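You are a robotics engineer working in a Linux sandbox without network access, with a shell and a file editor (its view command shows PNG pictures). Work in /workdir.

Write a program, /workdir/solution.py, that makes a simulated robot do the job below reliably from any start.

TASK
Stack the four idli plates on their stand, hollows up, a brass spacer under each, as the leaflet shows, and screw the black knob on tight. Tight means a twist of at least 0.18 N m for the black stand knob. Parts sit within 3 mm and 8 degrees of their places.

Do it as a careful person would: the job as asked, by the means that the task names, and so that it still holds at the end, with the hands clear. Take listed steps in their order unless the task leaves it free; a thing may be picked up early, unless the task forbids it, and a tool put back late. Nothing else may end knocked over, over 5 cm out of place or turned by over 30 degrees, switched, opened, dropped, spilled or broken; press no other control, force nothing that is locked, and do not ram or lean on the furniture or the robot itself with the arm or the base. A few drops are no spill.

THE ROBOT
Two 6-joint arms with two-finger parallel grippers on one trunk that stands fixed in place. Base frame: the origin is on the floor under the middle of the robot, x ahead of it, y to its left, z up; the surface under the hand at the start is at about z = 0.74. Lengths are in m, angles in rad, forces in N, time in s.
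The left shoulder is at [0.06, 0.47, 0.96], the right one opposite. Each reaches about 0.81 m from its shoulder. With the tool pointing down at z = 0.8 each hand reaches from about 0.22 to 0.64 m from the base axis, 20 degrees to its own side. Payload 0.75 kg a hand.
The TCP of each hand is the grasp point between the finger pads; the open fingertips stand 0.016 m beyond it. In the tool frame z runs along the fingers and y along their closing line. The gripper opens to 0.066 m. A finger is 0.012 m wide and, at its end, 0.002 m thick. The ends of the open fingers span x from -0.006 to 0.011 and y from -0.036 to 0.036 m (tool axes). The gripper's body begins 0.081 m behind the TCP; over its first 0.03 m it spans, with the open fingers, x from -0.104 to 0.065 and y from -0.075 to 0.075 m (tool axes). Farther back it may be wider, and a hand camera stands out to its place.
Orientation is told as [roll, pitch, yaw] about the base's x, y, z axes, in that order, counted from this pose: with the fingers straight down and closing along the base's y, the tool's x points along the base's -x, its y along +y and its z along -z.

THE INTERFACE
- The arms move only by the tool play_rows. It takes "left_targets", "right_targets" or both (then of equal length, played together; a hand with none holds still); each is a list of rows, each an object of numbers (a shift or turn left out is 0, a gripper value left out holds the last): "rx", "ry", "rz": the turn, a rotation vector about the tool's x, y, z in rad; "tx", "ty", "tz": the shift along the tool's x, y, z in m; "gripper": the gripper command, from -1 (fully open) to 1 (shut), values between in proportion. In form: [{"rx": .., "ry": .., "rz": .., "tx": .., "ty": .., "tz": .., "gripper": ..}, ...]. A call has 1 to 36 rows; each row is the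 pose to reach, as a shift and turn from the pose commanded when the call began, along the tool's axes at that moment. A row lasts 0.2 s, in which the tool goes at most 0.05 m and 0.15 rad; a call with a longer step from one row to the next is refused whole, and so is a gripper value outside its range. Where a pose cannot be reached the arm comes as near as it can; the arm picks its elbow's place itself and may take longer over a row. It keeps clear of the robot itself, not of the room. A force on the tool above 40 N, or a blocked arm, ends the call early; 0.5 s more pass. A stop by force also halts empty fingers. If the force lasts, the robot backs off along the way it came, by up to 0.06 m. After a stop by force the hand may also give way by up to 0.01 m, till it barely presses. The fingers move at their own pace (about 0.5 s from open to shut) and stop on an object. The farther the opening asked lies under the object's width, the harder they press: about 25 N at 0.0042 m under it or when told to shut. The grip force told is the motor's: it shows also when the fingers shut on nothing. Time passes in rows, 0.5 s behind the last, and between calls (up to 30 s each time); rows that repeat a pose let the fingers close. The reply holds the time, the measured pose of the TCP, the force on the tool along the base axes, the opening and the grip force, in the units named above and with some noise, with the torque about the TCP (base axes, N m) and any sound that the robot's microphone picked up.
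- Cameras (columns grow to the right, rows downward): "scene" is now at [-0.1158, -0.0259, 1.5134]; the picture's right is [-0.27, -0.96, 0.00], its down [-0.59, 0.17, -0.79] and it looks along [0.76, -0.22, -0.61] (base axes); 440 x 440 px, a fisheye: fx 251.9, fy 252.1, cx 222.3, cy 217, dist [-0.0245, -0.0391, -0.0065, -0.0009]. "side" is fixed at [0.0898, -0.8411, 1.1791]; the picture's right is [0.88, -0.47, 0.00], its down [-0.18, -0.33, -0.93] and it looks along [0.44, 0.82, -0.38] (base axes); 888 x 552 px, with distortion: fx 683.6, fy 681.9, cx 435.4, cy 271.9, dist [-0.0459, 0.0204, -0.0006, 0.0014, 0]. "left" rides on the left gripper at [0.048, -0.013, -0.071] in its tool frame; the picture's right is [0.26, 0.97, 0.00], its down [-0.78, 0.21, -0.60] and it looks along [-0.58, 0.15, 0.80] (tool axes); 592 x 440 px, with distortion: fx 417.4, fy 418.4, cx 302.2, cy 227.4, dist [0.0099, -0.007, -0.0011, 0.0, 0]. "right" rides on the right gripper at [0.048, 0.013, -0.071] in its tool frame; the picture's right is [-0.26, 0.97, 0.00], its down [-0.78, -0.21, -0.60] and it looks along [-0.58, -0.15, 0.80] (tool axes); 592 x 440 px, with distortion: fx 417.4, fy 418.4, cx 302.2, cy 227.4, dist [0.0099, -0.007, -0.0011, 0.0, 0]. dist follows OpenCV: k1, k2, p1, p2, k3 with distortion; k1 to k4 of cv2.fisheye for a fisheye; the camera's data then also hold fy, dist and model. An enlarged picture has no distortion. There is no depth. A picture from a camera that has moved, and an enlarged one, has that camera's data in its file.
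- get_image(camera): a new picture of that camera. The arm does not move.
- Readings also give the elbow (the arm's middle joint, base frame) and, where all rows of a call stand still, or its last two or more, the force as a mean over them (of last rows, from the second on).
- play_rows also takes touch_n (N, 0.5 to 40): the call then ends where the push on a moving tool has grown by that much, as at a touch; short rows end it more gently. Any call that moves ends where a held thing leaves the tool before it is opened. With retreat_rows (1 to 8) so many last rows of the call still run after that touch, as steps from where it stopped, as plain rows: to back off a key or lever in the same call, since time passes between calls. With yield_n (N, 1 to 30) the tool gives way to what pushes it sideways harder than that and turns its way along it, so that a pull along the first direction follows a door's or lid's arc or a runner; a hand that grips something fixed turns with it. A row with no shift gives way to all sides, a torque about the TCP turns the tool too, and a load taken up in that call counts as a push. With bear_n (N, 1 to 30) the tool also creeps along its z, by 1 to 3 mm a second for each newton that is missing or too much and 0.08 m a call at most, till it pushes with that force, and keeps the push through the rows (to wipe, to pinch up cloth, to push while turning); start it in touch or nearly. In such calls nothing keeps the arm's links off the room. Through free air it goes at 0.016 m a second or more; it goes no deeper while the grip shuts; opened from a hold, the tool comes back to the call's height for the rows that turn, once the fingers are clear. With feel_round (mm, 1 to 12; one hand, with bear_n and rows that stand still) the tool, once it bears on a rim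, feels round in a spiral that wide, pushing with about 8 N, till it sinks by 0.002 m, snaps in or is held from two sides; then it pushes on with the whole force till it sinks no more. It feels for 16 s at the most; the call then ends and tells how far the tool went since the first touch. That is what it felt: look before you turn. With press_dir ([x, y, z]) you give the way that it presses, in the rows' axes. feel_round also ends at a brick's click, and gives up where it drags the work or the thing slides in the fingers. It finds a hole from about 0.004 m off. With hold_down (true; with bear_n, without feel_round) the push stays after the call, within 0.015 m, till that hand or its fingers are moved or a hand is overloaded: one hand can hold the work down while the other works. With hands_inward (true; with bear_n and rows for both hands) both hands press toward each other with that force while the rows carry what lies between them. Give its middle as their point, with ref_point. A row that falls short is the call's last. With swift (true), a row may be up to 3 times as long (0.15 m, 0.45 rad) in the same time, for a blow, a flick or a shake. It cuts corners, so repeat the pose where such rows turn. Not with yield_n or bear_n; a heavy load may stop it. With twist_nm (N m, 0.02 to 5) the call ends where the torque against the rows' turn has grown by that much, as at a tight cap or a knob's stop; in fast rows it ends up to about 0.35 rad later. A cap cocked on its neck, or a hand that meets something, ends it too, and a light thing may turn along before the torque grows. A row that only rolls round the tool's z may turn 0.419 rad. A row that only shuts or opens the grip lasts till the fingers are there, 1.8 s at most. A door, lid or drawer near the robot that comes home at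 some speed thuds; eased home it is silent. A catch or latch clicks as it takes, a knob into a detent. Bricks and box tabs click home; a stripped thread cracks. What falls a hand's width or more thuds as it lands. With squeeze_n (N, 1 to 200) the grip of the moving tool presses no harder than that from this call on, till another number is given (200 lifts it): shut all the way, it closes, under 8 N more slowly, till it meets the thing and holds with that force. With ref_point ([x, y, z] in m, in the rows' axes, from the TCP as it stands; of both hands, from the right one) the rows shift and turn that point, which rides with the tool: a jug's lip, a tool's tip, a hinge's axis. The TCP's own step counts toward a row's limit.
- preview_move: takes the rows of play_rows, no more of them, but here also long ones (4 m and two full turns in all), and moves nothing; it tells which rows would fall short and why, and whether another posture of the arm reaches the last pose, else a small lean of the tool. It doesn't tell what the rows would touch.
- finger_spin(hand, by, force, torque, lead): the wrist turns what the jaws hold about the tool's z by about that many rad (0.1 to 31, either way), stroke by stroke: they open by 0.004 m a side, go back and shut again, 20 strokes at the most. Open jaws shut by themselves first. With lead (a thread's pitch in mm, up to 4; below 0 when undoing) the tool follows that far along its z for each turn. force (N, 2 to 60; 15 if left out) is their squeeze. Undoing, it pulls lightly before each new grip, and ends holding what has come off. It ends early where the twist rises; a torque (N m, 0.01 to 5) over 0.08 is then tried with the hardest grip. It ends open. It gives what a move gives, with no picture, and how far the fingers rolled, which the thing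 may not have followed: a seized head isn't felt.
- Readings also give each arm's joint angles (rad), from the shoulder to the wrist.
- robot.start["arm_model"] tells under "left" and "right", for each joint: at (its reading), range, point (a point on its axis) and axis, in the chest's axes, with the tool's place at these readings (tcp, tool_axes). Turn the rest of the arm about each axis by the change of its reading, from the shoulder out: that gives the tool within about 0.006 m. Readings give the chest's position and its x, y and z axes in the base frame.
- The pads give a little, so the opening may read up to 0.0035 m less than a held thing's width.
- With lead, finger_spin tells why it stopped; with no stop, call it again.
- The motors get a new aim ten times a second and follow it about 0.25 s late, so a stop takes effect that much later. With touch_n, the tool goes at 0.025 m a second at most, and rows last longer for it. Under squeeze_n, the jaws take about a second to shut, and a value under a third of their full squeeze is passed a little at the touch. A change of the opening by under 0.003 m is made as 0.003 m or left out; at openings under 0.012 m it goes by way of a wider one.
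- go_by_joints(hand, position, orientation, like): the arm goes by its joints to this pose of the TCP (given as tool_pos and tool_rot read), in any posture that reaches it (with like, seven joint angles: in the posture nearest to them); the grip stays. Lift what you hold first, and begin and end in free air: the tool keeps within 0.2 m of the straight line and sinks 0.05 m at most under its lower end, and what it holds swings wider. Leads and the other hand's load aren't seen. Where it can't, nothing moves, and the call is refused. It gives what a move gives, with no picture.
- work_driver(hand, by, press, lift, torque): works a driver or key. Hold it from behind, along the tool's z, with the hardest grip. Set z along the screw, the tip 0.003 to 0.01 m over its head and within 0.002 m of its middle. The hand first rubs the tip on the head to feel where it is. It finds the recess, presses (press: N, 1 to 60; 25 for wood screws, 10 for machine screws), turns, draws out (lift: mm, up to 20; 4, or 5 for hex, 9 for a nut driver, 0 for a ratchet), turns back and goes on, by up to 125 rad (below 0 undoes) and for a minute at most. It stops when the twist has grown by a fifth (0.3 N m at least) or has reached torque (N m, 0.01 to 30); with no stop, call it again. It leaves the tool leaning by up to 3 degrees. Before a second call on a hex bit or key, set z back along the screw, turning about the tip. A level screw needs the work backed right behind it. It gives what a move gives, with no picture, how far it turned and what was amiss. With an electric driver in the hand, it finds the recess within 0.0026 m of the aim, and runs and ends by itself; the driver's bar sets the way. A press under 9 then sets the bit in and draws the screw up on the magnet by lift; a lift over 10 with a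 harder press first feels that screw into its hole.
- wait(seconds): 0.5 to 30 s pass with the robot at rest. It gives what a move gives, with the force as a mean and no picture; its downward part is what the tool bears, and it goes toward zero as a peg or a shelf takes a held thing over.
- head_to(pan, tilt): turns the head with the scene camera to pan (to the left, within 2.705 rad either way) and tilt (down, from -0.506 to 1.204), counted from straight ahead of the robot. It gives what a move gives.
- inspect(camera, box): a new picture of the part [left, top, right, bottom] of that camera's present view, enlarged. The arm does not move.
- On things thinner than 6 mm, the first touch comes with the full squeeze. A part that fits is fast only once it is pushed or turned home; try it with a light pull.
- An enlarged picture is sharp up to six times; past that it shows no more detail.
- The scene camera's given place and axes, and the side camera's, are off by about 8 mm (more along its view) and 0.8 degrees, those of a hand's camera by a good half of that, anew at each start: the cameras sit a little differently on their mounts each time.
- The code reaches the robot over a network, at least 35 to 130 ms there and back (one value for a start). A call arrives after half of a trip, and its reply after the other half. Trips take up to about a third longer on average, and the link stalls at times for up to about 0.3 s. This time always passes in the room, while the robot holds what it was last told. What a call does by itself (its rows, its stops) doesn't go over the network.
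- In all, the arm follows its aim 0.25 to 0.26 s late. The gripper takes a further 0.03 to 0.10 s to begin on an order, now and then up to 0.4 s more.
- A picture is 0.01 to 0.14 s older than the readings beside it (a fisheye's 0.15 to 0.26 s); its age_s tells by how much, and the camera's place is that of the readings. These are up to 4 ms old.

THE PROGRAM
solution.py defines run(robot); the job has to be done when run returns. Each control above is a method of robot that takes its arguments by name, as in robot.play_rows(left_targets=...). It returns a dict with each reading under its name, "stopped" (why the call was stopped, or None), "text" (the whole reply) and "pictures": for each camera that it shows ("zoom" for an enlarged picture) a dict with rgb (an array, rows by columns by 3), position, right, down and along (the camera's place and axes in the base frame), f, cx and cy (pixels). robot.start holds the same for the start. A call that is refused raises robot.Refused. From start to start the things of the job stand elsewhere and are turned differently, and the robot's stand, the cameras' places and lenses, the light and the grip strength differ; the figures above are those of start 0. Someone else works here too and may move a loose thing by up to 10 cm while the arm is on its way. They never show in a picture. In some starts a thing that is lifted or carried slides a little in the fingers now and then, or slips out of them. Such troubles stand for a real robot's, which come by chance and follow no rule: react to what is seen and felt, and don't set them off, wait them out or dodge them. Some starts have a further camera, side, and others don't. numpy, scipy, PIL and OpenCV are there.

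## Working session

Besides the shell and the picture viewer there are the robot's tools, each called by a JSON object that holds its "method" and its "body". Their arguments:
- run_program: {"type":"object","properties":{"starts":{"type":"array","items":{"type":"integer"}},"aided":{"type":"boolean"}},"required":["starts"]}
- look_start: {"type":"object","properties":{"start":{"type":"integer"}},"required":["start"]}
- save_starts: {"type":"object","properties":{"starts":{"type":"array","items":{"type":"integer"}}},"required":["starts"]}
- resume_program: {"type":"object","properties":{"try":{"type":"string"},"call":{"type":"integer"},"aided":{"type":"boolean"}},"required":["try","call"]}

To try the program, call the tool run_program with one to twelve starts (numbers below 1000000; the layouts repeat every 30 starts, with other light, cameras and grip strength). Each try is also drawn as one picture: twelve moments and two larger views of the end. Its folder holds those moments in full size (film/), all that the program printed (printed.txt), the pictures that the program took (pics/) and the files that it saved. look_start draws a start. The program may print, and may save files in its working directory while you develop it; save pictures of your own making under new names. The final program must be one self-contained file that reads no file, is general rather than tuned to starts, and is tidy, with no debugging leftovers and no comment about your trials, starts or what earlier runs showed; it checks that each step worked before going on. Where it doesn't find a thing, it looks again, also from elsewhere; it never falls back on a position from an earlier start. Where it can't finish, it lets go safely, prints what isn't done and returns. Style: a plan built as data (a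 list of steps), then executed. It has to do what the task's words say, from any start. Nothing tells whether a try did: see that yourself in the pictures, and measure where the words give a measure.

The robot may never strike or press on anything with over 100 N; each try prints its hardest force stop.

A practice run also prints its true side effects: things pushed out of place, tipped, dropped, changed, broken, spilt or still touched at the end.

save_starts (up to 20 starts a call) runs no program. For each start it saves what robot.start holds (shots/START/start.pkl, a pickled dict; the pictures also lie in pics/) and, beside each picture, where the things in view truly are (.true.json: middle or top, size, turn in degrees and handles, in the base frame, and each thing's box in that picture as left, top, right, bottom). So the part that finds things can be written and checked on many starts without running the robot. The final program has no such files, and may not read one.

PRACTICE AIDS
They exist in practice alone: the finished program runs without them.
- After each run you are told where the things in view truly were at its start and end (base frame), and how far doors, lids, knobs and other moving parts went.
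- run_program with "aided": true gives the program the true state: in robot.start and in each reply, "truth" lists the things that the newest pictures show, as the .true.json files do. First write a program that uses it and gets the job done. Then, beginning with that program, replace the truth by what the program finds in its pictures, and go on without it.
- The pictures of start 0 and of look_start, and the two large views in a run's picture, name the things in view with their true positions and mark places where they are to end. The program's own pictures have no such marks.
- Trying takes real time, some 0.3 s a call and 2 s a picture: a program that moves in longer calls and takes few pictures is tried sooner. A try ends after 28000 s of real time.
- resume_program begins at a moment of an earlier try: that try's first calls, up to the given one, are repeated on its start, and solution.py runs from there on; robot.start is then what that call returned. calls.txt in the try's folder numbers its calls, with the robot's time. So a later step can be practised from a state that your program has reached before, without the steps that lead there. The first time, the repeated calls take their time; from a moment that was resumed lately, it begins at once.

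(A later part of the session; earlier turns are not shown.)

```bash
cd /workdir; cat src/50_arm.py src/55_head.py
```

```text
# ---------------------------------------------------------------- the arms

SIDES = ('left', 'right')
JOINTS = [0, 1, 3, 4, 5, 6]
OPEN = 0.066
WRIST = 0.2                              # from the wrist's middle to the TCP
SLACK = np.array([0.003, 0.010, 0.0045, 0.0035, 0.0035, 0.003])     # friction's dead band in each joint
CAMERA_PLACE = {'left': np.array([0.0484, -0.01285, -0.0706]), 'right': np.array([0.0484, 0.01285, -0.0706])}
CAMERA_AXES = {'left': turn([-0.54376, -0.41816, 1.26407]), 'right': turn([-0.44824, -0.58211, 1.75944])}


class Chain:
    """An arm's kinematics, from the model that the robot tells."""

    def __init__(self, start, side):
        model = start['arm_model'][side]
        chest, chest_axes = np.array(start['chest position']), np.array(start['chest axes']).T
        self.at = np.array(model['at'])[JOINTS]
        self.range = np.array(model['range'])[JOINTS]
        self.points = np.array(model['point'])[JOINTS] @ chest_axes.T + chest
        self.axes = np.array([unit(chest_axes @ model['axis'][j]) for j in JOINTS])
        self.tcp = chest_axes @ model['tcp'] + chest
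        self.tool = Rotation.from_matrix(chest_axes @ np.array(model['tool_axes']).T).as_matrix()
        self.shoulder = self.points[1]
        self.sign = np.sign(self.axes[0, 2])
        self.reach = sum(np.linalg.norm(self.points[a] - self.points[b]) for a, b in ((1, 2), (2, 4)))

    def forward(self, q):
        """The tool's place and axes, and each joint's point and axis."""
        R, t = np.eye(3), np.zeros(3)
        points, axes = [], []
        for point, axis, angle in zip(self.points, self.axes, q - self.at):
            points.append(R @ point + t)
            axes.append(R @ axis)
            step = turn(axis * angle)
            t, R = t + R @ (point - step @ point), R @ step
        return R @ self.tcp + t, R @ self.tool, np.array(points), np.array(axes)

    def error(self, q, p, R):
        """How far a pose lies from that of q, and the Jacobian at q."""
        here, axes_here, points, axes = self.forward(q)
        return np.r_[p - here, turn_of(R @ axes_here.T)], np.vstack([np.cross(axes, here - points).T, axes.T])

    def inverse(self, p, R, seed=None):
        """Joint angles for a pose, or None."""
        if np.linalg.norm(p - WRIST * R[:, 2] - self.shoulder) > self.reach - 0.003:
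            return None
        if seed is None:
            bearing = azimuth_of(p - WRIST * R[:, 2] - self.shoulder)
            seed = [self.sign * bearing, 0.2, 1.7, 0, 1.2, self.sign * wrap(bearing - heading_of(R))]
        q = np.array(seed, float)
        for _ in range(40):
            e, J = self.error(q, p, R)
            if np.abs(e).max() < 2e-5:
                return q
            step = np.linalg.solve(J.T @ J + 1e-5 * np.eye(6), J.T @ e)
            q = np.clip(q + step * min(1, 0.4 / np.abs(step).max()), self.range[:, 0] + 0.08, self.range[:, 1] - 0.08)
        return None


class Arm(Eye):
    """One arm with its camera. Poses are true ones: the motors' readings with the offsets that
    the arm has learned from its own pictures."""

    def __init__(self, body, side):
        self.body, self.side = body, side
        self.chain = Chain(body.now, side)
        self.offsets, self.mount, self.finger_mount = np.zeros(6), np.zeros(6), np.zeros(6)
        self.lag = np.zeros(6)           # how far the command is reckoned to lie ahead of the motors
        self.sightings = []
        self.held, self.origin = None, None      # the held thing in tool axes, and as it stood before
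        self.lens = View(body.now['pictures'][side])
        self.read()

    def read(self):
        """Joint angles from the last reply, refined by the finer reading of the TCP's place."""
        now = self.body.now
        q = np.array(now[self.side + '_joint angles'])[JOINTS]
        R = Rotation.from_euler('xyz', now[self.side + '_tool_rot']).as_matrix() @ hand_frame(0, 0)
        e, J = self.chain.error(q, np.array(now[self.side + '_tool_pos']), R)
        weight = np.array([4, 4, 4, 0.6, 0.6, 0.6]) ** 2
        self.q = q + np.linalg.solve(J.T @ (weight[:, None] * J) + 0.3 * np.eye(6), J.T @ (weight * e))
        self.opening = now[self.side + '_gripper_width']

    def pose(self, q=None):
        return self.chain.forward((self.q if q is None else q) + self.offsets)[:2]

    def joints_for(self, p, R, seed=None):
        q = self.chain.inverse(p, R, None if seed is None else seed + self.offsets)
        return None if q is None else q - self.offsets

    def strain(self, *poses):
        """How awkward these poses are, for a straight wrist or elbow; endless if one is out of reach."""
        joints = [self.joints_for(*pose) for pose in poses]
        if any(q is None or q[2] < 0.35 for q in joints):
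            return math.inf
        return sum(15 * max(0.4 - q[4], 0) + 3 * max(0.9 - q[2], 0) for q in joints)

    def bearing(self, point):
        return azimuth_of(point - self.chain.shoulder)

    def camera(self, p, R, mount=None):
        mount = self.mount if mount is None else mount
        return p + R @ (CAMERA_PLACE[self.side] + mount[:3]), R @ turn(mount[3:]) @ CAMERA_AXES[self.side]

    def viewpoint(self, target, azimuth, elevation, distance):
        """The tool pose from which the camera looks at target along azimuth, down by elevation."""
        along = CAMERA_AXES[self.side][:, 2]
        tilt = math.acos(math.sin(elevation) / math.hypot(along[0], along[2])) - math.atan2(-along[0], along[2])
        R = hand_frame(azimuth - azimuth_of(hand_frame(0, tilt) @ along), tilt)
        return target - distance * R @ along - R @ CAMERA_PLACE[self.side], R

    def look(self, points=None):
        """A picture, enlarged to what holds the points if any are given."""
        p, R = self.pose()
        self.lens.pos, self.lens.R = self.camera(p, R)
        view = self.body.picture(self.side, None if points is None else self.lens.box_round(points))
        view.pos, view.R = self.lens.pos, self.lens.R
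        view.hands = [(*arm.pose(), arm.opening) for arm in self.body.arms.values()]
        return view

    # Learning the offsets

    def note_fingers(self, view):
        pose = view.pos, view.R, view.hands
        view.pos, view.R, view.hands = CAMERA_PLACE[self.side], CAMERA_AXES[self.side], []
        mount = find_mount(view, self.opening)
        view.pos, view.R, view.hands = pose
        return mount

    def note_plate(self, view, plate, name, height):
        """Keeps a sighting of a plate that lies level at this height; name ties sightings of one plate together."""
        self.sightings.append((self.q, view.R.T @ (plate.base - view.pos), view.R.T @ plate.axes, name, height))

    def learn(self):
        """Fits the joints' and the camera's offsets so that all sightings agree."""
        names = sorted({s[3] for s in self.sightings})

        def seen(x):
            rows = []
            for q, base, axes, _, _ in self.sightings:
                eye, eye_axes = self.camera(*self.chain.forward(q + x[:6])[:2], x[6:12])
                axes = eye_axes @ axes
                rows.append(np.r_[eye + eye_axes @ base, axes[:2, 2], azimuth_of(axes[:, 0])])
            return np.array(rows)

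        def residual(x):
            rows, out = seen(x), []
            for name in names:
                mine = [i for i, s in enumerate(self.sightings) if s[3] == name]
                group = rows[mine]
                group[:, 5] = wrap(group[:, 5] - group[0, 5], THIRD)
                mean = group.mean(0)
                out.append(((group - mean) / [4e-4, 4e-4, 4e-4, 0.002, 0.002, 0.003]).ravel())
                out.append([(mean[2] - self.sightings[mine[0]][4]) / 5e-4, mean[3] / 0.002, mean[4] / 0.002])
            return np.concatenate(out)

        prior = np.r_[self.offsets[0], np.zeros(5), self.finger_mount]
        spread = [1e-4, 0.01, 0.01, 0.045, 0.03, 0.04, 3e-4, 3e-4, 4e-4, 0.003, 0.003, 0.003]
        x, _, r = robust_fit(residual, np.r_[self.offsets, self.mount], prior, spread, 7)
        self.offsets, self.mount = x[:6], x[6:]
        return np.median(np.abs(r))

    # Moving

    def track(self, waypoints, step=0.035, spin=0.13):
        """Joint angles, one set a row, along straight lines through the waypoints (place, axes)."""
        q, path = self.q, []
        p0, R0 = self.pose()
        for p1, R1 in waypoints:
            aside = [wrap(heading_of(R) - self.bearing(p)) for p, R in ((p0, R0), (p1, R1))]
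            swing = aside[1] - aside[0] + wrap(self.bearing(p1) - self.bearing(p0))
            rest = turn_of(turn(-UP * swing) @ R1 @ R0.T)
            n = max(1, math.ceil(np.linalg.norm(p1 - p0) / step), math.ceil(math.hypot(swing, np.linalg.norm(rest)) / spin))
            for s in np.arange(1, n + 1) / n:
                q = self.joints_for(p0 + s * (p1 - p0), turn(UP * swing * s) @ turn(rest * s) @ R0, q)
                if q is None:
                    raise Trouble(f'the {self.side} arm cannot reach {np.round(p1, 3)}')
                path.append(q)
            p0, R0 = p1, R1
        return path

    def rows(self, path):
        """Rows for play_rows; each joint is aimed beyond its goal by its dead band."""
        start = self.q + self.lag
        aims, last, lag = [start], self.q, self.lag
        for q in path:
            lag = np.clip(lag + 2 * (q - last), -SLACK, SLACK)
            aims.append(q + lag)
            last = q
        poses = [self.chain.forward(start)[:2]]
        for a, b in zip(aims, aims[1:]):
            (p0, R0), (p1, R1) = poses[-1], self.chain.forward(b)[:2]
            n = 1 + int(max(np.linalg.norm(p1 - p0) / 0.048, np.linalg.norm(turn_of(R0.T @ R1)) / 0.145))
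            poses += [self.chain.forward(a + (b - a) * (i + 1) / n)[:2] for i in range(n)]
        return poses, aims[-1]

    def go(self, *waypoints, step=0.035, opening=None, hold=0, **options):
        path = self.track(waypoints, step)
        return self.body.play({self: path + path[-1:] * hold}, opening, **options)

    def within_reach(self, p, R):
        """This place, drawn in toward the shoulder as far as the reach needs."""
        inward = unit(flat(self.chain.shoulder - p))
        return next((p + d * inward for d in np.arange(0, 0.2, 0.005)
                     if np.linalg.norm(p + d * inward - WRIST * R[:, 2] - self.chain.shoulder) < self.chain.reach - 0.015), p)

    def raised(self, p, R, height):
        """This pose at another height, drawn in and turned toward straight down as far as the joints need."""
        upright = turn_of(hand_frame(heading_of(R), 0) @ R.T)
        for share in (0, 0.25, 0.5, 0.75, 1):
            S = turn(share * upright) @ R
            place = self.within_reach(np.r_[p[:2], height], S)
            q = self.joints_for(place, S)
            if q is not None and q[4] < self.chain.range[4, 1] - 0.2:
                break
        return place, S

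    def over(self, p, R, height):
        """Waypoints up to a height, across at it, and down to a pose."""
        return [self.raised(*pose, height) for pose in (self.pose(), (p, R)) if pose[0][2] < height] + [(p, R)]

    def nudge(self, point, shift, R):
        """Shifts a point of the tool a little, with the joints that answer best, and turns the tool toward R."""
        p, now = self.pose()
        J = self.chain.error(self.q + self.offsets, p, now)[1]
        J[:3] += np.cross(J[3:].T, now @ point).T
        weight = 1 / np.array([3e-4, 3e-4, 6e-4, 0.015, 0.015, 0.015])
        A, e = weight[:, None] * J, weight * np.r_[shift, turn_of(R @ now.T)]
        step = np.linalg.solve(A.T @ A + np.diag((0.3 * SLACK / SLACK.min() ** 2) ** 2 * 0.1), A.T @ e)
        return self.body.play({self: [self.q + step]})

    def point(self, point):
        p, R = self.pose()
        return p + R @ point

    def settle(self, point, target, R, across, upright, tries=12):
        """Nudges until a point of the tool lies at target, within so much across and upright."""
        for _ in range(tries):
            miss = target - self.point(point)
            if math.hypot(*miss[:2]) < across and abs(miss[2]) < upright:
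                break
            self.nudge(point, 0.8 * miss * [1, 1, abs(miss[2]) > 0.5 * upright], R)
        return target - self.point(point)

    def swing(self, centre, angle, **options):
        """Turns the tool about the vertical through centre, by this angle or as far as the joints allow.
        Returns how far it meant to turn, and why it was stopped."""
        p, R = self.pose()
        path, tilted = [self.q], R[2, 2] > -0.998
        count = math.ceil(abs(angle) / 0.1)
        for n in range(count):
            S = turn(UP * angle * (n + 1) / count)
            q = self.joints_for(centre + S @ (p - centre), S @ R, path[-1])
            if q is None or abs(q[5]) > max(2.7, abs(self.q[5])) or tilted and q[2] < min(0.6, path[-1][2]):
                break
            path.append(q)
        angle *= (len(path) - 1) / count
        if tilted or len(path) == 1:
            return angle, self.body.play({self: path[1:] or path}, **options)
        count = math.ceil(abs(angle) / 0.3)
        return angle, self.body.rows({self.side + '_targets': [{'rz': -angle * (n + 1) / count} for n in range(count)]}, **options)

    def pressing(self, force):
        """Options for play_rows that make the tool press straight down."""
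        return {'bear_n': force, 'press_dir': (-self.pose()[1][2]).tolist()}

    def twist(self):
        """The torque about the vertical that the wrist's last joint bears."""
        along = self.chain.forward(self.q)[1][:, 2]
        return float(np.array(self.body.now[self.side + '_torque']) @ along / along[2])

    def stay(self, rows, opening=None, **options):
        return self.body.play({self: [self.q] * rows}, opening, **options)


class Body:
    """The robot: its last readings, its arms, and the calls that move them."""

    def __init__(self, robot):
        self.robot, self.now = robot, robot.start
        self.arms = {side: Arm(self, side) for side in SIDES}

    def call(self, name, **arguments):
        try:
            self.now = getattr(self.robot, name)(**arguments)
        except self.robot.Refused as refusal:
            raise Trouble(f'{name} was refused: {refusal}')
        for arm in self.arms.values():
            arm.read()
        return self.now

    def picture(self, camera, box=None):
        if box is None:
            return View(self.robot.get_image(camera=camera)['pictures'][camera])
        return View(self.robot.inspect(camera=camera, box=box)['pictures']['zoom'])

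    def rows(self, targets, **options):
        """Plays rows. Only a stop on the twist that was asked for is in order; it is returned."""
        stopped = self.call('play_rows', **targets, **options)['stopped']
        if stopped:
            for side in SIDES:
                self.arms[side].lag *= side + '_targets' not in targets
            if 'twist_nm' not in options or 'torque' not in stopped:
                raise Trouble(stopped)
        return stopped

    def play(self, paths, opening=None, **options):
        """Plays joint paths on one arm or both. Returns why it was stopped, or None."""
        plans = {arm: arm.rows(path) for arm, path in paths.items()}
        short = {arm: np.abs(np.array(path) - arm.q).max() < 0.03 for arm, path in paths.items()}
        count = max(len(poses) for poses, _ in plans.values()) - 1
        for first in range(0, count, 36):
            targets = {}
            for arm, (poses, _) in plans.items():
                poses = poses + poses[-1:] * (count + 1 - len(poses))
                p0, R0 = poses[first]
                rows = [dict(zip(('tx', 'ty', 'tz', 'rx', 'ry', 'rz'), map(float, np.r_[R0.T @ (p - p0), turn_of(R0.T @ R)])))
                        for p, R in poses[first + 1:first + 37]]
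                if opening is not None:
                    rows[0]['gripper'] = float(np.clip(1 - 2 * opening / OPEN, -1, 1))
                targets[arm.side + '_targets'] = rows
            if self.rows(targets, **options):
                return self.now['stopped']
        for arm, (_, aim) in plans.items():
            arm.lag = np.clip(aim - (arm.q if short[arm] else paths[arm][-1]), -SLACK, SLACK)
        return None


# ---------------------------------------------------------------- the head

class Head(Eye):
    """The scene camera, with the offset of its mount as learned from what the hands saw."""

    def __init__(self, body):
        self.body, self.mount, self.lens = body, np.zeros(6), None

    def aim(self, pan, tilt):
        self.body.call('head_to', pan=pan, tilt=tilt)
        self.lens = self.look()

    def look(self, points=None):
        view = self.body.picture('scene', None if points is None else self.lens.box_round(points))
        view.told = view.pos, view.R
        self.correct(view, self.mount)
        view.hands = [(*arm.pose(), arm.opening) for arm in self.body.arms.values()]
        return view

    @staticmethod
    def correct(view, mount):
        p, R = view.told
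        view.pos, view.R = p + R @ mount[:3], R @ turn(mount[3:])

    def table(self):
        boxes = [np.array([[x, y + side, TABLE] for x in (NEAR + 0.06, FAR - 0.08) for side in (-0.23, 0.23)])
                 for y in (-0.4, 0, 0.4)]
        return mosaic([self.look()] + [self.look(box) for box in boxes])

    def agree(self, pairs):
        """Sets the mount's offset and the arms' turn about their bases so that all see the things in
        the same places. Each pair is an arm, a thing as that arm saw it, and as the head saw it."""
        arms = list(self.body.arms.values())

        def residual(x):
            self.correct(self.lens, x[:6])
            out = []
            for arm, by_arm, by_head in pairs:
                pivot = arm.chain.points[0]
                point = pivot + turn(arm.chain.axes[0] * x[6 + arms.index(arm)]) @ (by_arm.at(MIDDLE[by_arm.kind]) - pivot)
                out.append((self.lens.R.T @ unit(point - self.lens.pos) - by_head.ray) / 0.001)
            return np.concatenate(out)

        x, _, r = robust_fit(residual, np.zeros(8), np.zeros(8), [0.008] * 3 + [0.014] * 3 + [0.02] * 2, 8)
        self.mount = x[:6]
        self.correct(self.lens, self.mount)
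        for arm, change in zip(arms, x[6:]):
            arm.offsets[0] += change
        return np.abs(r).max()
```

```bash
cd /workdir; cat src/30_things.py src/40_survey.py
```

```text
# ---------------------------------------------------------------- the things and how to find them

TABLE, TRAY = 0.740, 0.744
FOOT_RADIUS, FOOT_RIM, BOSS_TOP = 0.068, 0.0035, 0.016
ROD_RADIUS, ROD_TOP = 0.003, 0.180
TIP_RADIUS, CHAMFER, THREAD, PITCH = 0.002, 0.002, 0.0121, 0.001
BORE_RADIUS, MOUTH_RADIUS = 0.0036, 0.0048       # a bore widens at its lower end
SPACER_RADIUS, SPACER_HEIGHT = 0.009, 0.015
PLATE_RADIUS, HUB_RADIUS, HUB_HEIGHT = 0.080, 0.010, 0.023
PLATE_FACE = 0.0123                     # the face with the vents, above the hub's lower end
VENT_GROUP = np.array([[0.054, 0, 0], [0.062, 0, 0], [0.069, 0.005, 0], [0.069, -0.005, 0]])
VENTS = np.vstack([VENT_GROUP @ turn(UP * k * THIRD).T for k in range(3)])
KNOB_RADIUS, KNOB_HEIGHT, STEM_RADIUS, STEM_HEIGHT = 0.0159, 0.029, 0.009, 0.0157
KNOB_CROWN = (0.0155, 0.0272)            # radius and height of the rounded edge as it shows from above
KNOB_HEAD = [(KNOB_RADIUS, STEM_HEIGHT), (KNOB_RADIUS, 0.026), (0.015, 0.0281), (0.0129, KNOB_HEIGHT)]
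KNOB_STEM = [(STEM_RADIUS, 0), (STEM_RADIUS, STEM_HEIGHT)]
RADIUS = {'spacer': SPACER_RADIUS, 'plate': PLATE_RADIUS, 'knob': KNOB_RADIUS, 'foot': FOOT_RADIUS}
HEIGHT = {'spacer': SPACER_HEIGHT, 'plate': HUB_HEIGHT, 'knob': KNOB_HEIGHT}
MIDDLE = {'plate': PLATE_FACE, 'spacer': SPACER_HEIGHT, 'knob': 0.022, 'foot': 0.002}     # the height of what is seen
FINGER_END = 0.016


class Thing:
    """A round thing: the middle of its underside, its axes, and how well the picture bore it out."""

    def __init__(self, kind, base, axes=LEVEL, quality=1.0, tumbled=False):
        self.kind, self.base, self.axes = kind, np.array(base, float), axes
        self.quality, self.tumbled = quality, tumbled

    @property
    def axis(self):
        return self.axes[:, 2]

    @property
    def yaw(self):
        return azimuth_of(self.axes[:, 0])

    @property
    def leans(self):
        return lean_of(self.axis) > 12 * DEG

    def at(self, height):
        return self.base + height * self.axis

    @property
    def centre(self):
        return self.at(HEIGHT[self.kind] / 2)

    def reversed(self):
        """The same thing with its other end counted as the top."""
        return Thing(self.kind, self.at(HEIGHT[self.kind]), self.axes * [1, -1, -1])

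    def in_hand(self, p, R):
        """The thing in the axes of a tool with this pose."""
        return Thing(self.kind, R.T @ (self.base - p), R.T @ self.axes)


def in_fingers(points, opening):
    """Which points, given in tool axes, lie inside a finger."""
    x, y, back = points[..., 0], np.abs(points[..., 1]) - opening / 2, FINGER_END - points[..., 2]
    return ((back > -0.0005) & (back < 0.1) & (y > 0.0003) & (y < 0.003 + 0.43 * back)
            & (x > -0.002 - 0.3 * back) & (x < 0.009 + 0.21 * back))


def finger_edges(opening):
    """The fingers' outline as the hand's own camera sees it, in tool axes."""
    edges = []
    for s in (1, -1):
        y = opening / 2
        edges += [line_edges([-0.00225, s * (y + 0.00017), 0.014], [-0.01585, s * (y + 0.00393), -0.024], [0, -s, 0], 20),
                  line_edges([0.00666, s * y, FINGER_END], [-0.00003, s * y, FINGER_END], [0, -s, 0], 8),
                  line_edges([0.00857, s * (y + 0.00296), 0.014], [0.01389, s * (y + 0.01415), -0.012], [1, 0, 1], 20)]
    return np.vstack(edges)


def find_mount(view, opening):
    """How the camera sits off its nominal place on the hand (shift and turn), from the fingers in
    a view whose camera is given in tool axes. Returns None if they were not made out."""
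    edges = finger_edges(opening)
    shifts = grid([0.014, 0.014, 0.016], 0.001)
    start = np.r_[-shifts[shift_scores(view, view.grey, edges[::2], shifts, 4.0, 0.4).argmax()], 0, 0, 0]

    def model(x):
        R = turn(x[3:])
        return np.hstack([(edges[:, :3] - view.pos - x[:3]) @ R + view.pos, edges[:, 3:6] @ R, edges[:, 6:] @ R])

    x, _, hits = fit_outline(view, view.grey, model, start, np.zeros(6), [0.006] * 3 + [0.006] * 3, (10, 5, 3, 2), 0.2)
    return x if share(hits) > 0.65 else None


def vent_groups(z, power):
    """Groups of four spots (complex positions) in the vents' pattern: spots, plate's centre, direction."""
    groups = []
    for i, j in zip(*np.nonzero(np.abs(np.abs(z[:, None] - z) - 0.008) < 0.002)):
        miss = [np.abs(z - z[j] - (z[j] - z[i]) * (7 + 5j * s) / 8) for s in (1, -1)]
        if max(m.min() for m in miss) < 0.0017:
            spots = [i, j, miss[0].argmin(), miss[1].argmin()]
            way = (z[spots[2]] + z[spots[3]]) / 2 - z[i]
            groups.append((spots, z[j] - 0.062 * way / abs(way), np.angle(way)))
    return sorted(groups, key=lambda group: -power[group[0]].min())[:16]


def find_plate(view, near, reach=0.04, axis=UP):
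    """The plate nearest to a guessed place, from the vent holes; its x axis points at a group of them."""
    res, half = 0.0004, PLATE_RADIUS + reach
    axes = frame_of(axis)
    middle = near + PLATE_FACE * axis
    xy, power = dark_spots(*view.flattened(middle, half, res, axes), 0.0012 / res, 0.015)
    xy = xy * res - half
    uv = view.project(middle + xy @ axes[:, :2].T)
    groups = vent_groups(xy[:, 0] + 1j * xy[:, 1], power)
    scale = view.pixels_per_metre(middle)

    def axes_of(x):
        return leaning(*x[3:5]) @ turn(UP * x[5])

    def vents(x):
        return view.project(VENTS @ axes_of(x).T + x[:3])

    found = []
    for spots, centre, yaw in groups:
        pairs = dict(enumerate(spots))
        for others, other_centre, other_yaw in groups:
            k = int(round((other_yaw - yaw) / THIRD)) % 3
            if 4 * k not in pairs and abs(other_centre - centre) < 0.035 and abs(wrap(other_yaw - yaw, THIRD)) < 0.35:
                pairs.update({4 * k + n: spot for n, spot in enumerate(others)})
        x = prior = np.r_[middle + axes[:, :2] @ [centre.real, centre.imag], turn_of(axes)[:2], yaw]
        for gate in (0.003, 0.0012, 0.0006, 0.0006):
            holes, seen = list(pairs), uv[list(pairs.values())]
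            x, _, _ = robust_fit(lambda x: (vents(x)[holes] - seen).ravel() / 0.12, x, prior,
                                 [0.03] * 3 + [0.06, 0.06, 0.5], 4)
            D = np.linalg.norm(vents(x)[:, None] - uv, axis=2)
            pairs = {n: D[n].argmin() for n in range(len(VENTS)) if D[n].min() < max(gate * scale, 1.0)}
            if len(pairs) < 4:
                break
        plate = Thing('plate', x[:3] - PLATE_FACE * axes_of(x)[:, 2], axes_of(x), len(pairs))
        if len(pairs) >= 6 and np.linalg.norm(plate.base - near) < reach + 0.02:
            found.append(plate)
            if len(pairs) >= 8:
                break
    return max(found, key=lambda plate: plate.quality, default=None)


def find_loose_plate(view, near, reach):
    """The plate near a guessed place, whether it lies level or leans on something."""
    level = find_plate(view, near, reach)
    if level and level.quality >= 8 and lean_of(level.axis) < 5 * DEG:
        return level
    for axis in [UP] + [UP + 0.5 * toward(k * THIRD / 2) for k in range(6)]:
        plate = level if axis is UP else find_plate(view, near, reach, unit(axis))
        plate = plate and find_plate(view, plate.base, 0.02, plate.axis)
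        if plate and plate.quality >= 8:
            return plate
    return level


def spacer_edges(view, base, axes):
    return np.vstack([arc_edges(base, axes, SPACER_RADIUS, SPACER_HEIGHT, 48),
                      arc_edges(base, axes, BORE_RADIUS, SPACER_HEIGHT, 24),
                      wall_edges(view, base, axes, SPACER_RADIUS, 0.001, SPACER_HEIGHT - 0.001, 5),
                      near_edges(view, base, axes, SPACER_RADIUS, 0, 10)])


def knob_edges(view, base, axes):
    first, last = facing(view, base, axes, KNOB_RADIUS)
    return np.vstack([far_edges(view, base, axes, *KNOB_CROWN, 40),
                      arc_edges(base, axes, KNOB_RADIUS, STEM_HEIGHT, 12, first + 0.1, first + 0.9),
                      arc_edges(base, axes, KNOB_RADIUS, STEM_HEIGHT, 12, last - 0.9, last - 0.1)])


def foot_edges(view, base, axes):
    return np.vstack([far_edges(view, base, axes, FOOT_RADIUS - 0.0003, FOOT_RIM, 50),
                      near_edges(view, base, axes, FOOT_RADIUS - 0.0014, FOOT_RIM + 0.0005, 20),
                      near_edges(view, base, axes, FOOT_RADIUS, 0, 20),
                      wall_edges(view, base, axes, ROD_RADIUS, BOSS_TOP + 0.004, 0.05, 8)])


def hub_edges(view, base, axes):
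    return np.vstack([arc_edges(base, axes, HUB_RADIUS, HUB_HEIGHT, 48), arc_edges(base, axes, BORE_RADIUS, HUB_HEIGHT, 24)])


def find_outline(view, kind, near, reach, axes=LEVEL, lean=0.003):
    """The spacer, knob, foot or plate's hub within reach (along x, y and z) of a guessed place."""
    edges, image, size, least = {'spacer': (spacer_edges, view.tones, SPACER_RADIUS, 0.04),
                                 'plate': (hub_edges, view.tones, HUB_RADIUS, 0.02),
                                 'knob': (knob_edges, view.grey, KNOB_RADIUS, 0.06),
                                 'foot': (foot_edges, view.tones, FOOT_RADIUS, 0.03)}[kind]
    scale = view.pixels_per_metre(near)
    step = max(size / 16, max(reach) / 50, np.prod(reach) ** (1 / 3) / 12)
    blur = max(1.0, 0.7 * step * scale)
    shifts = grid(reach, step)
    start = near + shifts[shift_scores(view, image, edges(view, near, axes)[::2], shifts, blur, 4 * least).argmax()]
    x, cov, hits = fit_outline(view, image, lambda x: edges(view, x[:3], leaning(*x[3:]) @ axes), np.r_[start, 0, 0],
                               np.r_[near, 0, 0], np.r_[np.maximum(reach, 2e-4), lean, lean],
                               (2 * blur + 2, blur + 2, 3, 2), least)
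    return Thing(kind, x[:3], leaning(*x[3:]) @ axes, share(hits))


def tumbled_edges(view, thing):
    """The outline of a spacer, plate or knob whichever way it lies."""
    if thing.kind == 'knob':
        parts = [hull_edges(view, np.vstack([arc_edges(thing.base, thing.axes, r, z, 24)[:, :3] for r, z in part]), n)
                 for part, n in ((KNOB_HEAD, 40), (KNOB_STEM, 26))]
        rings = [np.float32(view.project(part[:, :3])) for part in parts]
        return np.array([edge for part, ring, other in zip(parts, rings, rings[::-1]) for edge, uv in zip(part, ring)
                         if cv2.pointPolygonTest(other, uv, False) < 0])
    end, bore = (thing, BORE_RADIUS) if (view.pos - thing.centre) @ thing.axis > 0 else (thing.reversed(), MOUTH_RADIUS)
    if thing.kind == 'spacer':
        return np.vstack([arc_edges(end.base, end.axes, r, SPACER_HEIGHT, 20) for r in (bore, SPACER_RADIUS)]
                         + [wall_edges(view, end.base, end.axes, SPACER_RADIUS, 0.001, SPACER_HEIGHT - 0.001, 6),
                            near_edges(view, end.base, end.axes, SPACER_RADIUS, 0, 10)])
    return np.vstack([hub_edges(view, end.base, end.axes)[::2], arc_edges(thing.base, thing.axes, PLATE_RADIUS, PLATE_FACE, 30)])


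def find_tumbled(views, kind, middle, reach, axis, lean):
    """The thing whose middle is within reach (along x, y and z) of a guessed place, and whose axis is
    within so much lean of a guessed one, from one view or more."""
    def best(middle, axis, shifts, blur):
        thing = Thing(kind, middle - HEIGHT[kind] / 2 * axis, frame_of(axis))
        scores = np.array([shift_scores(view, view.grey if kind == 'knob' else view.tones, tumbled_edges(view, thing), shifts,
                                        max(1.0, blur * view.pixels_per_metre(middle)), 0.12) for view in views])
        n = scores.sum(0).argmax()
        return (scores[:, n] + scores.max(1)).mean() / 2, middle + shifts[n], axis

    def round_about(axis, lean, apart):
        return [frame_of(axis) @ turn(UP * a) @ leaning(b, 0) @ UP for b in np.arange(0, lean + 1e-6, apart)
                for a in np.linspace(0, 2 * math.pi, max(1, round(2 * math.pi * math.sin(b) / apart)), endpoint=False)]

    step, apart = 0.002, (6 if kind == 'plate' else 20) * DEG
    found = [best(middle, way, grid(reach, step), 0.6 * step) for way in round_about(axis, lean, apart)]
    for count in (5, 2, 1):
        step, apart = step / 2, apart / 2
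        shifts = grid(np.minimum(reach, 3 * step), step)
        found = [max((best(middle, way, shifts, 0.6 * step) for way in round_about(axis, min(lean, apart), apart)), key=lambda f: f[0])
                 for _, middle, axis in sorted(found, key=lambda f: -f[0])[:count]]
    quality, middle, axis = found[0]
    return Thing(kind, middle - HEIGHT[kind] / 2 * axis, frame_of(axis), quality, True)


def thread_scores(view, tip, ways, shifts):
    """How much more the picture is striped like a thread on the rod than beside it, after each shift in a plane."""
    res, half = 0.0001, np.abs(shifts).max() + 0.018
    grey = np.log(view.flattened(tip, half, res, ways.T)[0].mean(2) + 40)
    wave = np.exp(2j * math.pi * res / PITCH * np.arange(len(grey)))[:, None] * (grey - cv2.GaussianBlur(grey, (0, 0), 5))
    stripes = np.float32(np.hypot(*(cv2.GaussianBlur(part, (0, 0), 2, sigmaY=10) for part in (wave.real, wave.imag))))
    stripes /= stripes + 0.01

    def mean_at(columns, heights):
        points = [[x * ROD_RADIUS, z - drop * math.sqrt(max(1 - x * x, 0))] for x in columns for z in heights]
        return sample(stripes, (shifts[:, None] + points + half) / res).mean(1)

    drop = ROD_RADIUS * (view.pos - tip)[2] / np.linalg.norm(flat(view.pos - tip))
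    columns, heights = (-0.85, -0.6, -0.2, 0.2, 0.6, 0.85), np.linspace(-0.01, -0.003, 5)
    return (mean_at(columns, heights) - 0.6 * mean_at((-1.4, -1.15, 1.15, 1.4), heights)
            - 0.4 * mean_at(columns, (0.001, 0.003, 0.005)))


def rod_scores(view, tip, bare, shifts, step):
    """How well the picture shows the rod, with a length of it bare, after each shift of its tip."""
    ways = np.array([unit(np.cross(UP, tip - view.pos)), UP])
    edges = [wall_edges(view, tip, LEVEL, ROD_RADIUS, -bare, -CHAMFER, 20), far_edges(view, tip, LEVEL, TIP_RADIUS, 0, 20),
             near_edges(view, tip, LEVEL, ROD_RADIUS, -THREAD, 8)]
    edges += [line_edges(tip + TIP_RADIUS * side, tip + ROD_RADIUS * side - CHAMFER * UP, side, 4) for side in (ways[0], -ways[0])]
    rays, ahead = tip + shifts - view.pos, np.cross(*ways)
    on_plane = (view.pos + rays * ((tip - view.pos) @ ahead / (rays @ ahead))[:, None] - tip) @ ways.T
    plane = grid([*np.abs(on_plane).max(0), 0], step)[:, :2]
    blur = max(1.0, 0.00018 * view.pixels_per_metre(tip))
    scores = shift_scores(view, view.tones, np.vstack(edges), plane @ ways, blur, 0.04) + thread_scores(view, tip, ways, plane)
    return sample(np.float32(scores).reshape(len(set(plane[:, 0])), -1).T, (on_plane - plane[0]) / step)


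def find_rod(views, tip, bare, reach):
    """The rod's tip within reach (along x, y and z) of a guessed place, from one view or more."""
    for reach, step in ((reach, 0.00025), ([0.0012] * 3, 0.0001)):
        shifts = grid(reach, step)
        scores = np.array([rod_scores(view, tip, bare, shifts, step) for view in views])
        best = scores.sum(0).argmax()
        tip = tip + shifts[best]
    return Thing('rod', tip, quality=scores[:, best].min())


def find_turn(view, hub, reach=0.3):
    """The plate whose hub's place is known, with the turn and lean that the visible vents show."""
    res, half = 0.0004, PLATE_RADIUS
    xy, _ = dark_spots(*view.flattened(hub.at(PLATE_FACE), half, res, hub.axes), 0.0012 / res, 0.015)
    uv = view.project(hub.at(PLATE_FACE) + (xy * res - half) @ hub.axes[:, :2].T)
    top, arms = hub.at(HUB_HEIGHT), (VENTS + (PLATE_FACE - HUB_HEIGHT) * UP) @ hub.axes.T
    gate = 0.0008 * view.pixels_per_metre(top)

    def misses(x):
        return view.project(top + arms @ turn(x).T)[:, None] - uv

    if len(uv) == 0:
        return None
    turns = [hub.axes @ [a, b, c] for a in (-0.015, 0, 0.015) for b in (-0.015, 0, 0.015) for c in np.arange(-reach, reach, 0.008)]
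    x = max(turns, key=lambda x: np.maximum(1.5 * gate - np.linalg.norm(misses(x), axis=2).min(1), 0).sum())
    for _ in range(2):
        D = np.linalg.norm(misses(x), axis=2)
        holes = np.nonzero(D.min(1) < 1.5 * gate)[0]
        x, _, r = robust_fit(lambda x: misses(x)[holes, D.argmin(1)[holes]].ravel() / 0.4, x, hub.axis * (x @ hub.axis),
                             [0.008, 0.008, 0.008], 3)
    axes = turn(x) @ hub.axes
    plate = Thing('plate', top - HUB_HEIGHT * axes[:, 2], axes, len(holes))
    return plate if len(holes) >= 3 and np.abs(r).max() < 4 else None


# ---------------------------------------------------------------- surveying the table

NEAR, FAR, WIDE = 0.16, 0.82, 0.76       # the part of the table that is surveyed
CELL = 0.00125


def mosaic(views):
    """Pictures from one place, joined into one whose pixels are equal squares of the table top."""
    eye = views[0].pos
    x, y = np.meshgrid(np.arange(FAR, NEAR, -CELL), np.arange(WIDE, -WIDE, -CELL), indexing='ij', sparse=True)
    points = np.stack(np.broadcast_arrays(x, y, TABLE), -1)
    total, weights = np.zeros(points.shape, np.float32), np.full(points.shape[:2], 1e-6, np.float32)
    for view, band in itertools.product(views, np.array_split(np.arange(len(points)), 10)):
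        uv = view.project(points[band])
        weight = np.clip(np.minimum(uv, [view.w - 1, view.h - 1] - uv).min(2), 0, 20) * view.f[0] ** 4 * 1e-11
        total[band] += weight[..., None] * sample(view.rgb, uv)
        weights[band] += weight
    top = View(dict(rgb=total / weights[..., None], position=eye, right=[0, -1, 0], down=[-1, 0, 0], along=-UP,
                    f=(eye[2] - TABLE) / CELL, cx=(WIDE - eye[1]) / CELL, cy=(FAR - eye[0]) / CELL))
    top.points, top.seen = points, weights > 1e-3
    return top


def ring_mean(image, inner, outer):
    n = int(outer / CELL) + 1
    r = CELL * np.hypot(*np.mgrid[-n:n + 1, -n:n + 1])
    kernel = np.float32((r >= inner) & (r <= outer))
    return cv2.filter2D(image, -1, kernel / kernel.sum())


def best_places(points, scores, least, apart, count):
    places = []
    while len(places) < count and scores.max() > least:
        places.append(points[scores.argmax()].copy())
        scores = np.where(np.hypot(points[:, 0] - places[-1][0], points[:, 1] - places[-1][1]) < apart, least, scores)
    return places


def likely_places(top, kind, floor, upright=True):
    """Where things of a kind may stand, the likeliest first."""
    if kind in ('plate', 'foot'):
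        radius, rim = (PLATE_RADIUS, PLATE_FACE + 0.002) if kind == 'plate' else (FOOT_RADIUS, FOOT_RIM)
        middle = np.array([(NEAR + FAR) / 2, 0, floor])
        shifts = grid([(FAR - NEAR) / 2, WIDE, 0], 0.005)
        scores = shift_scores(top, top.tones, arc_edges(middle, LEVEL, radius, rim, 36), shifts, 2.5, 0.1)
        return best_places(middle + shifts, scores, 0.2, 0.05, 6)
    if kind == 'spacer':
        red, green, blue = np.moveaxis(top.tones, 2, 0)
        yellow = np.minimum(green - blue, 0.25 + 2 * (red - green)) - 1.5 * np.maximum(red - green - 0.3, 0)
        scores = ring_mean(yellow, 0.005 * upright, 0.008) - ring_mean(yellow, 0.012, 0.016)
        if upright:
            scores = np.minimum(scores, ring_mean(top.grey, 0.005, 0.008) - ring_mean(top.grey, 0, 0.0025))
        height, least = SPACER_HEIGHT, 0.08
    else:
        brightest = top.tones.max(2)
        dark = np.clip((np.median(brightest[top.seen]) - 0.45 - brightest) / 0.2, 0, 1)
        scores = ring_mean(dark, 0, 0.015) - 2 * ring_mean(dark, 0.027, 0.035)
        height, least = KNOB_HEIGHT - 0.009, 0.3
    nearer = (top.pos[2] - floor - height) / (top.pos[2] - TABLE)
    places = best_places(top.points.reshape(-1, 3), scores.ravel(), least, 0.018 if kind == 'spacer' else 0.04, 6)
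    return [top.pos + (place - top.pos) * nearer - height * UP for place in places]


def free_room(top, foot, height):
    """For each pixel of the table, how far the bare table top reaches round it. What the stand hides,
    with plates up to this height, counts as bare."""
    tones = cv2.GaussianBlur(top.tones, (0, 0), 1.0)
    distance = np.linalg.norm(top.points[..., :2] - foot[:2], axis=2)
    change = tones - np.median(tones[(distance > 0.085) & (distance < 0.11) & (top.points[..., 0] < foot[0] + 0.03)], 0)
    light = change.mean(2)
    bare = np.uint8((np.abs(change - light[..., None]).max(2) < 0.12) & (np.abs(light) < 0.4))
    bare[distance < FOOT_RADIUS + 0.006] = 1
    for length, width in ((ROD_TOP, 0.02), (height, 0.2 * (height > 0.04))):
        ends = top.project(np.array([foot, foot + length * UP])).round().astype(int).tolist()
        cv2.line(bare, *map(tuple, ends), 1, 1 + int(width / CELL))
    bare = cv2.morphologyEx(bare, cv2.MORPH_CLOSE, np.ones((3, 3), np.uint8))
    return room_in(bare)


def clear_room(top):
    """For each pixel of the table, how far it is from any edge; a tray's floor counts as clear, too."""
    tones = cv2.GaussianBlur(top.tones, (0, 0), 1.5)
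    slope = np.hypot(*np.gradient(tones, axis=(0, 1))).max(2)
    return room_in(np.uint8((slope < 0.035) & top.seen))


def room_in(mask):
    return CELL * cv2.distanceTransform(np.pad(mask, 1), cv2.DIST_L2, cv2.DIST_MASK_PRECISE)[1:-1, 1:-1]


class Eye:
    """What any camera can do with its method look()."""

    def table(self):
        return mosaic([self.look()])

    def find(self, kind, near, reach):
        """A thing that stands near a guessed place, or None. It is given the guess's height."""
        view = self.look(ball(near, max(RADIUS[kind], KNOB_RADIUS) + reach + 0.01))
        if kind == 'plate':
            thing = find_loose_plate(view, near, reach + 0.025)
        else:
            thing = find_outline(view, kind, near, [reach, reach, 0.01 if kind == 'foot' else 0], lean=0.01)
            thing = thing if thing.quality > 0.6 else None
        if thing is not None:
            middle = thing.at(MIDDLE[kind]) - view.pos
            thing.seen_height, thing.eye, thing.ray = thing.base[2], view.pos, view.R.T @ unit(middle)
            thing.base = view.pos + middle * (near[2] + MIDDLE[kind] - view.pos[2]) / middle[2] - MIDDLE[kind] * UP
        return thing

    def gather(self, top, kind, floor):
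        """The things of a kind in a view of the table, each borne out by an enlarged picture."""
        things = []
        for place in likely_places(top, kind, floor):
            thing = self.find(kind, place, 0.012)
            if thing is not None and all(np.linalg.norm(thing.base - other.base) > 0.015 for other in things):
                things.append(thing)
                yield thing
```

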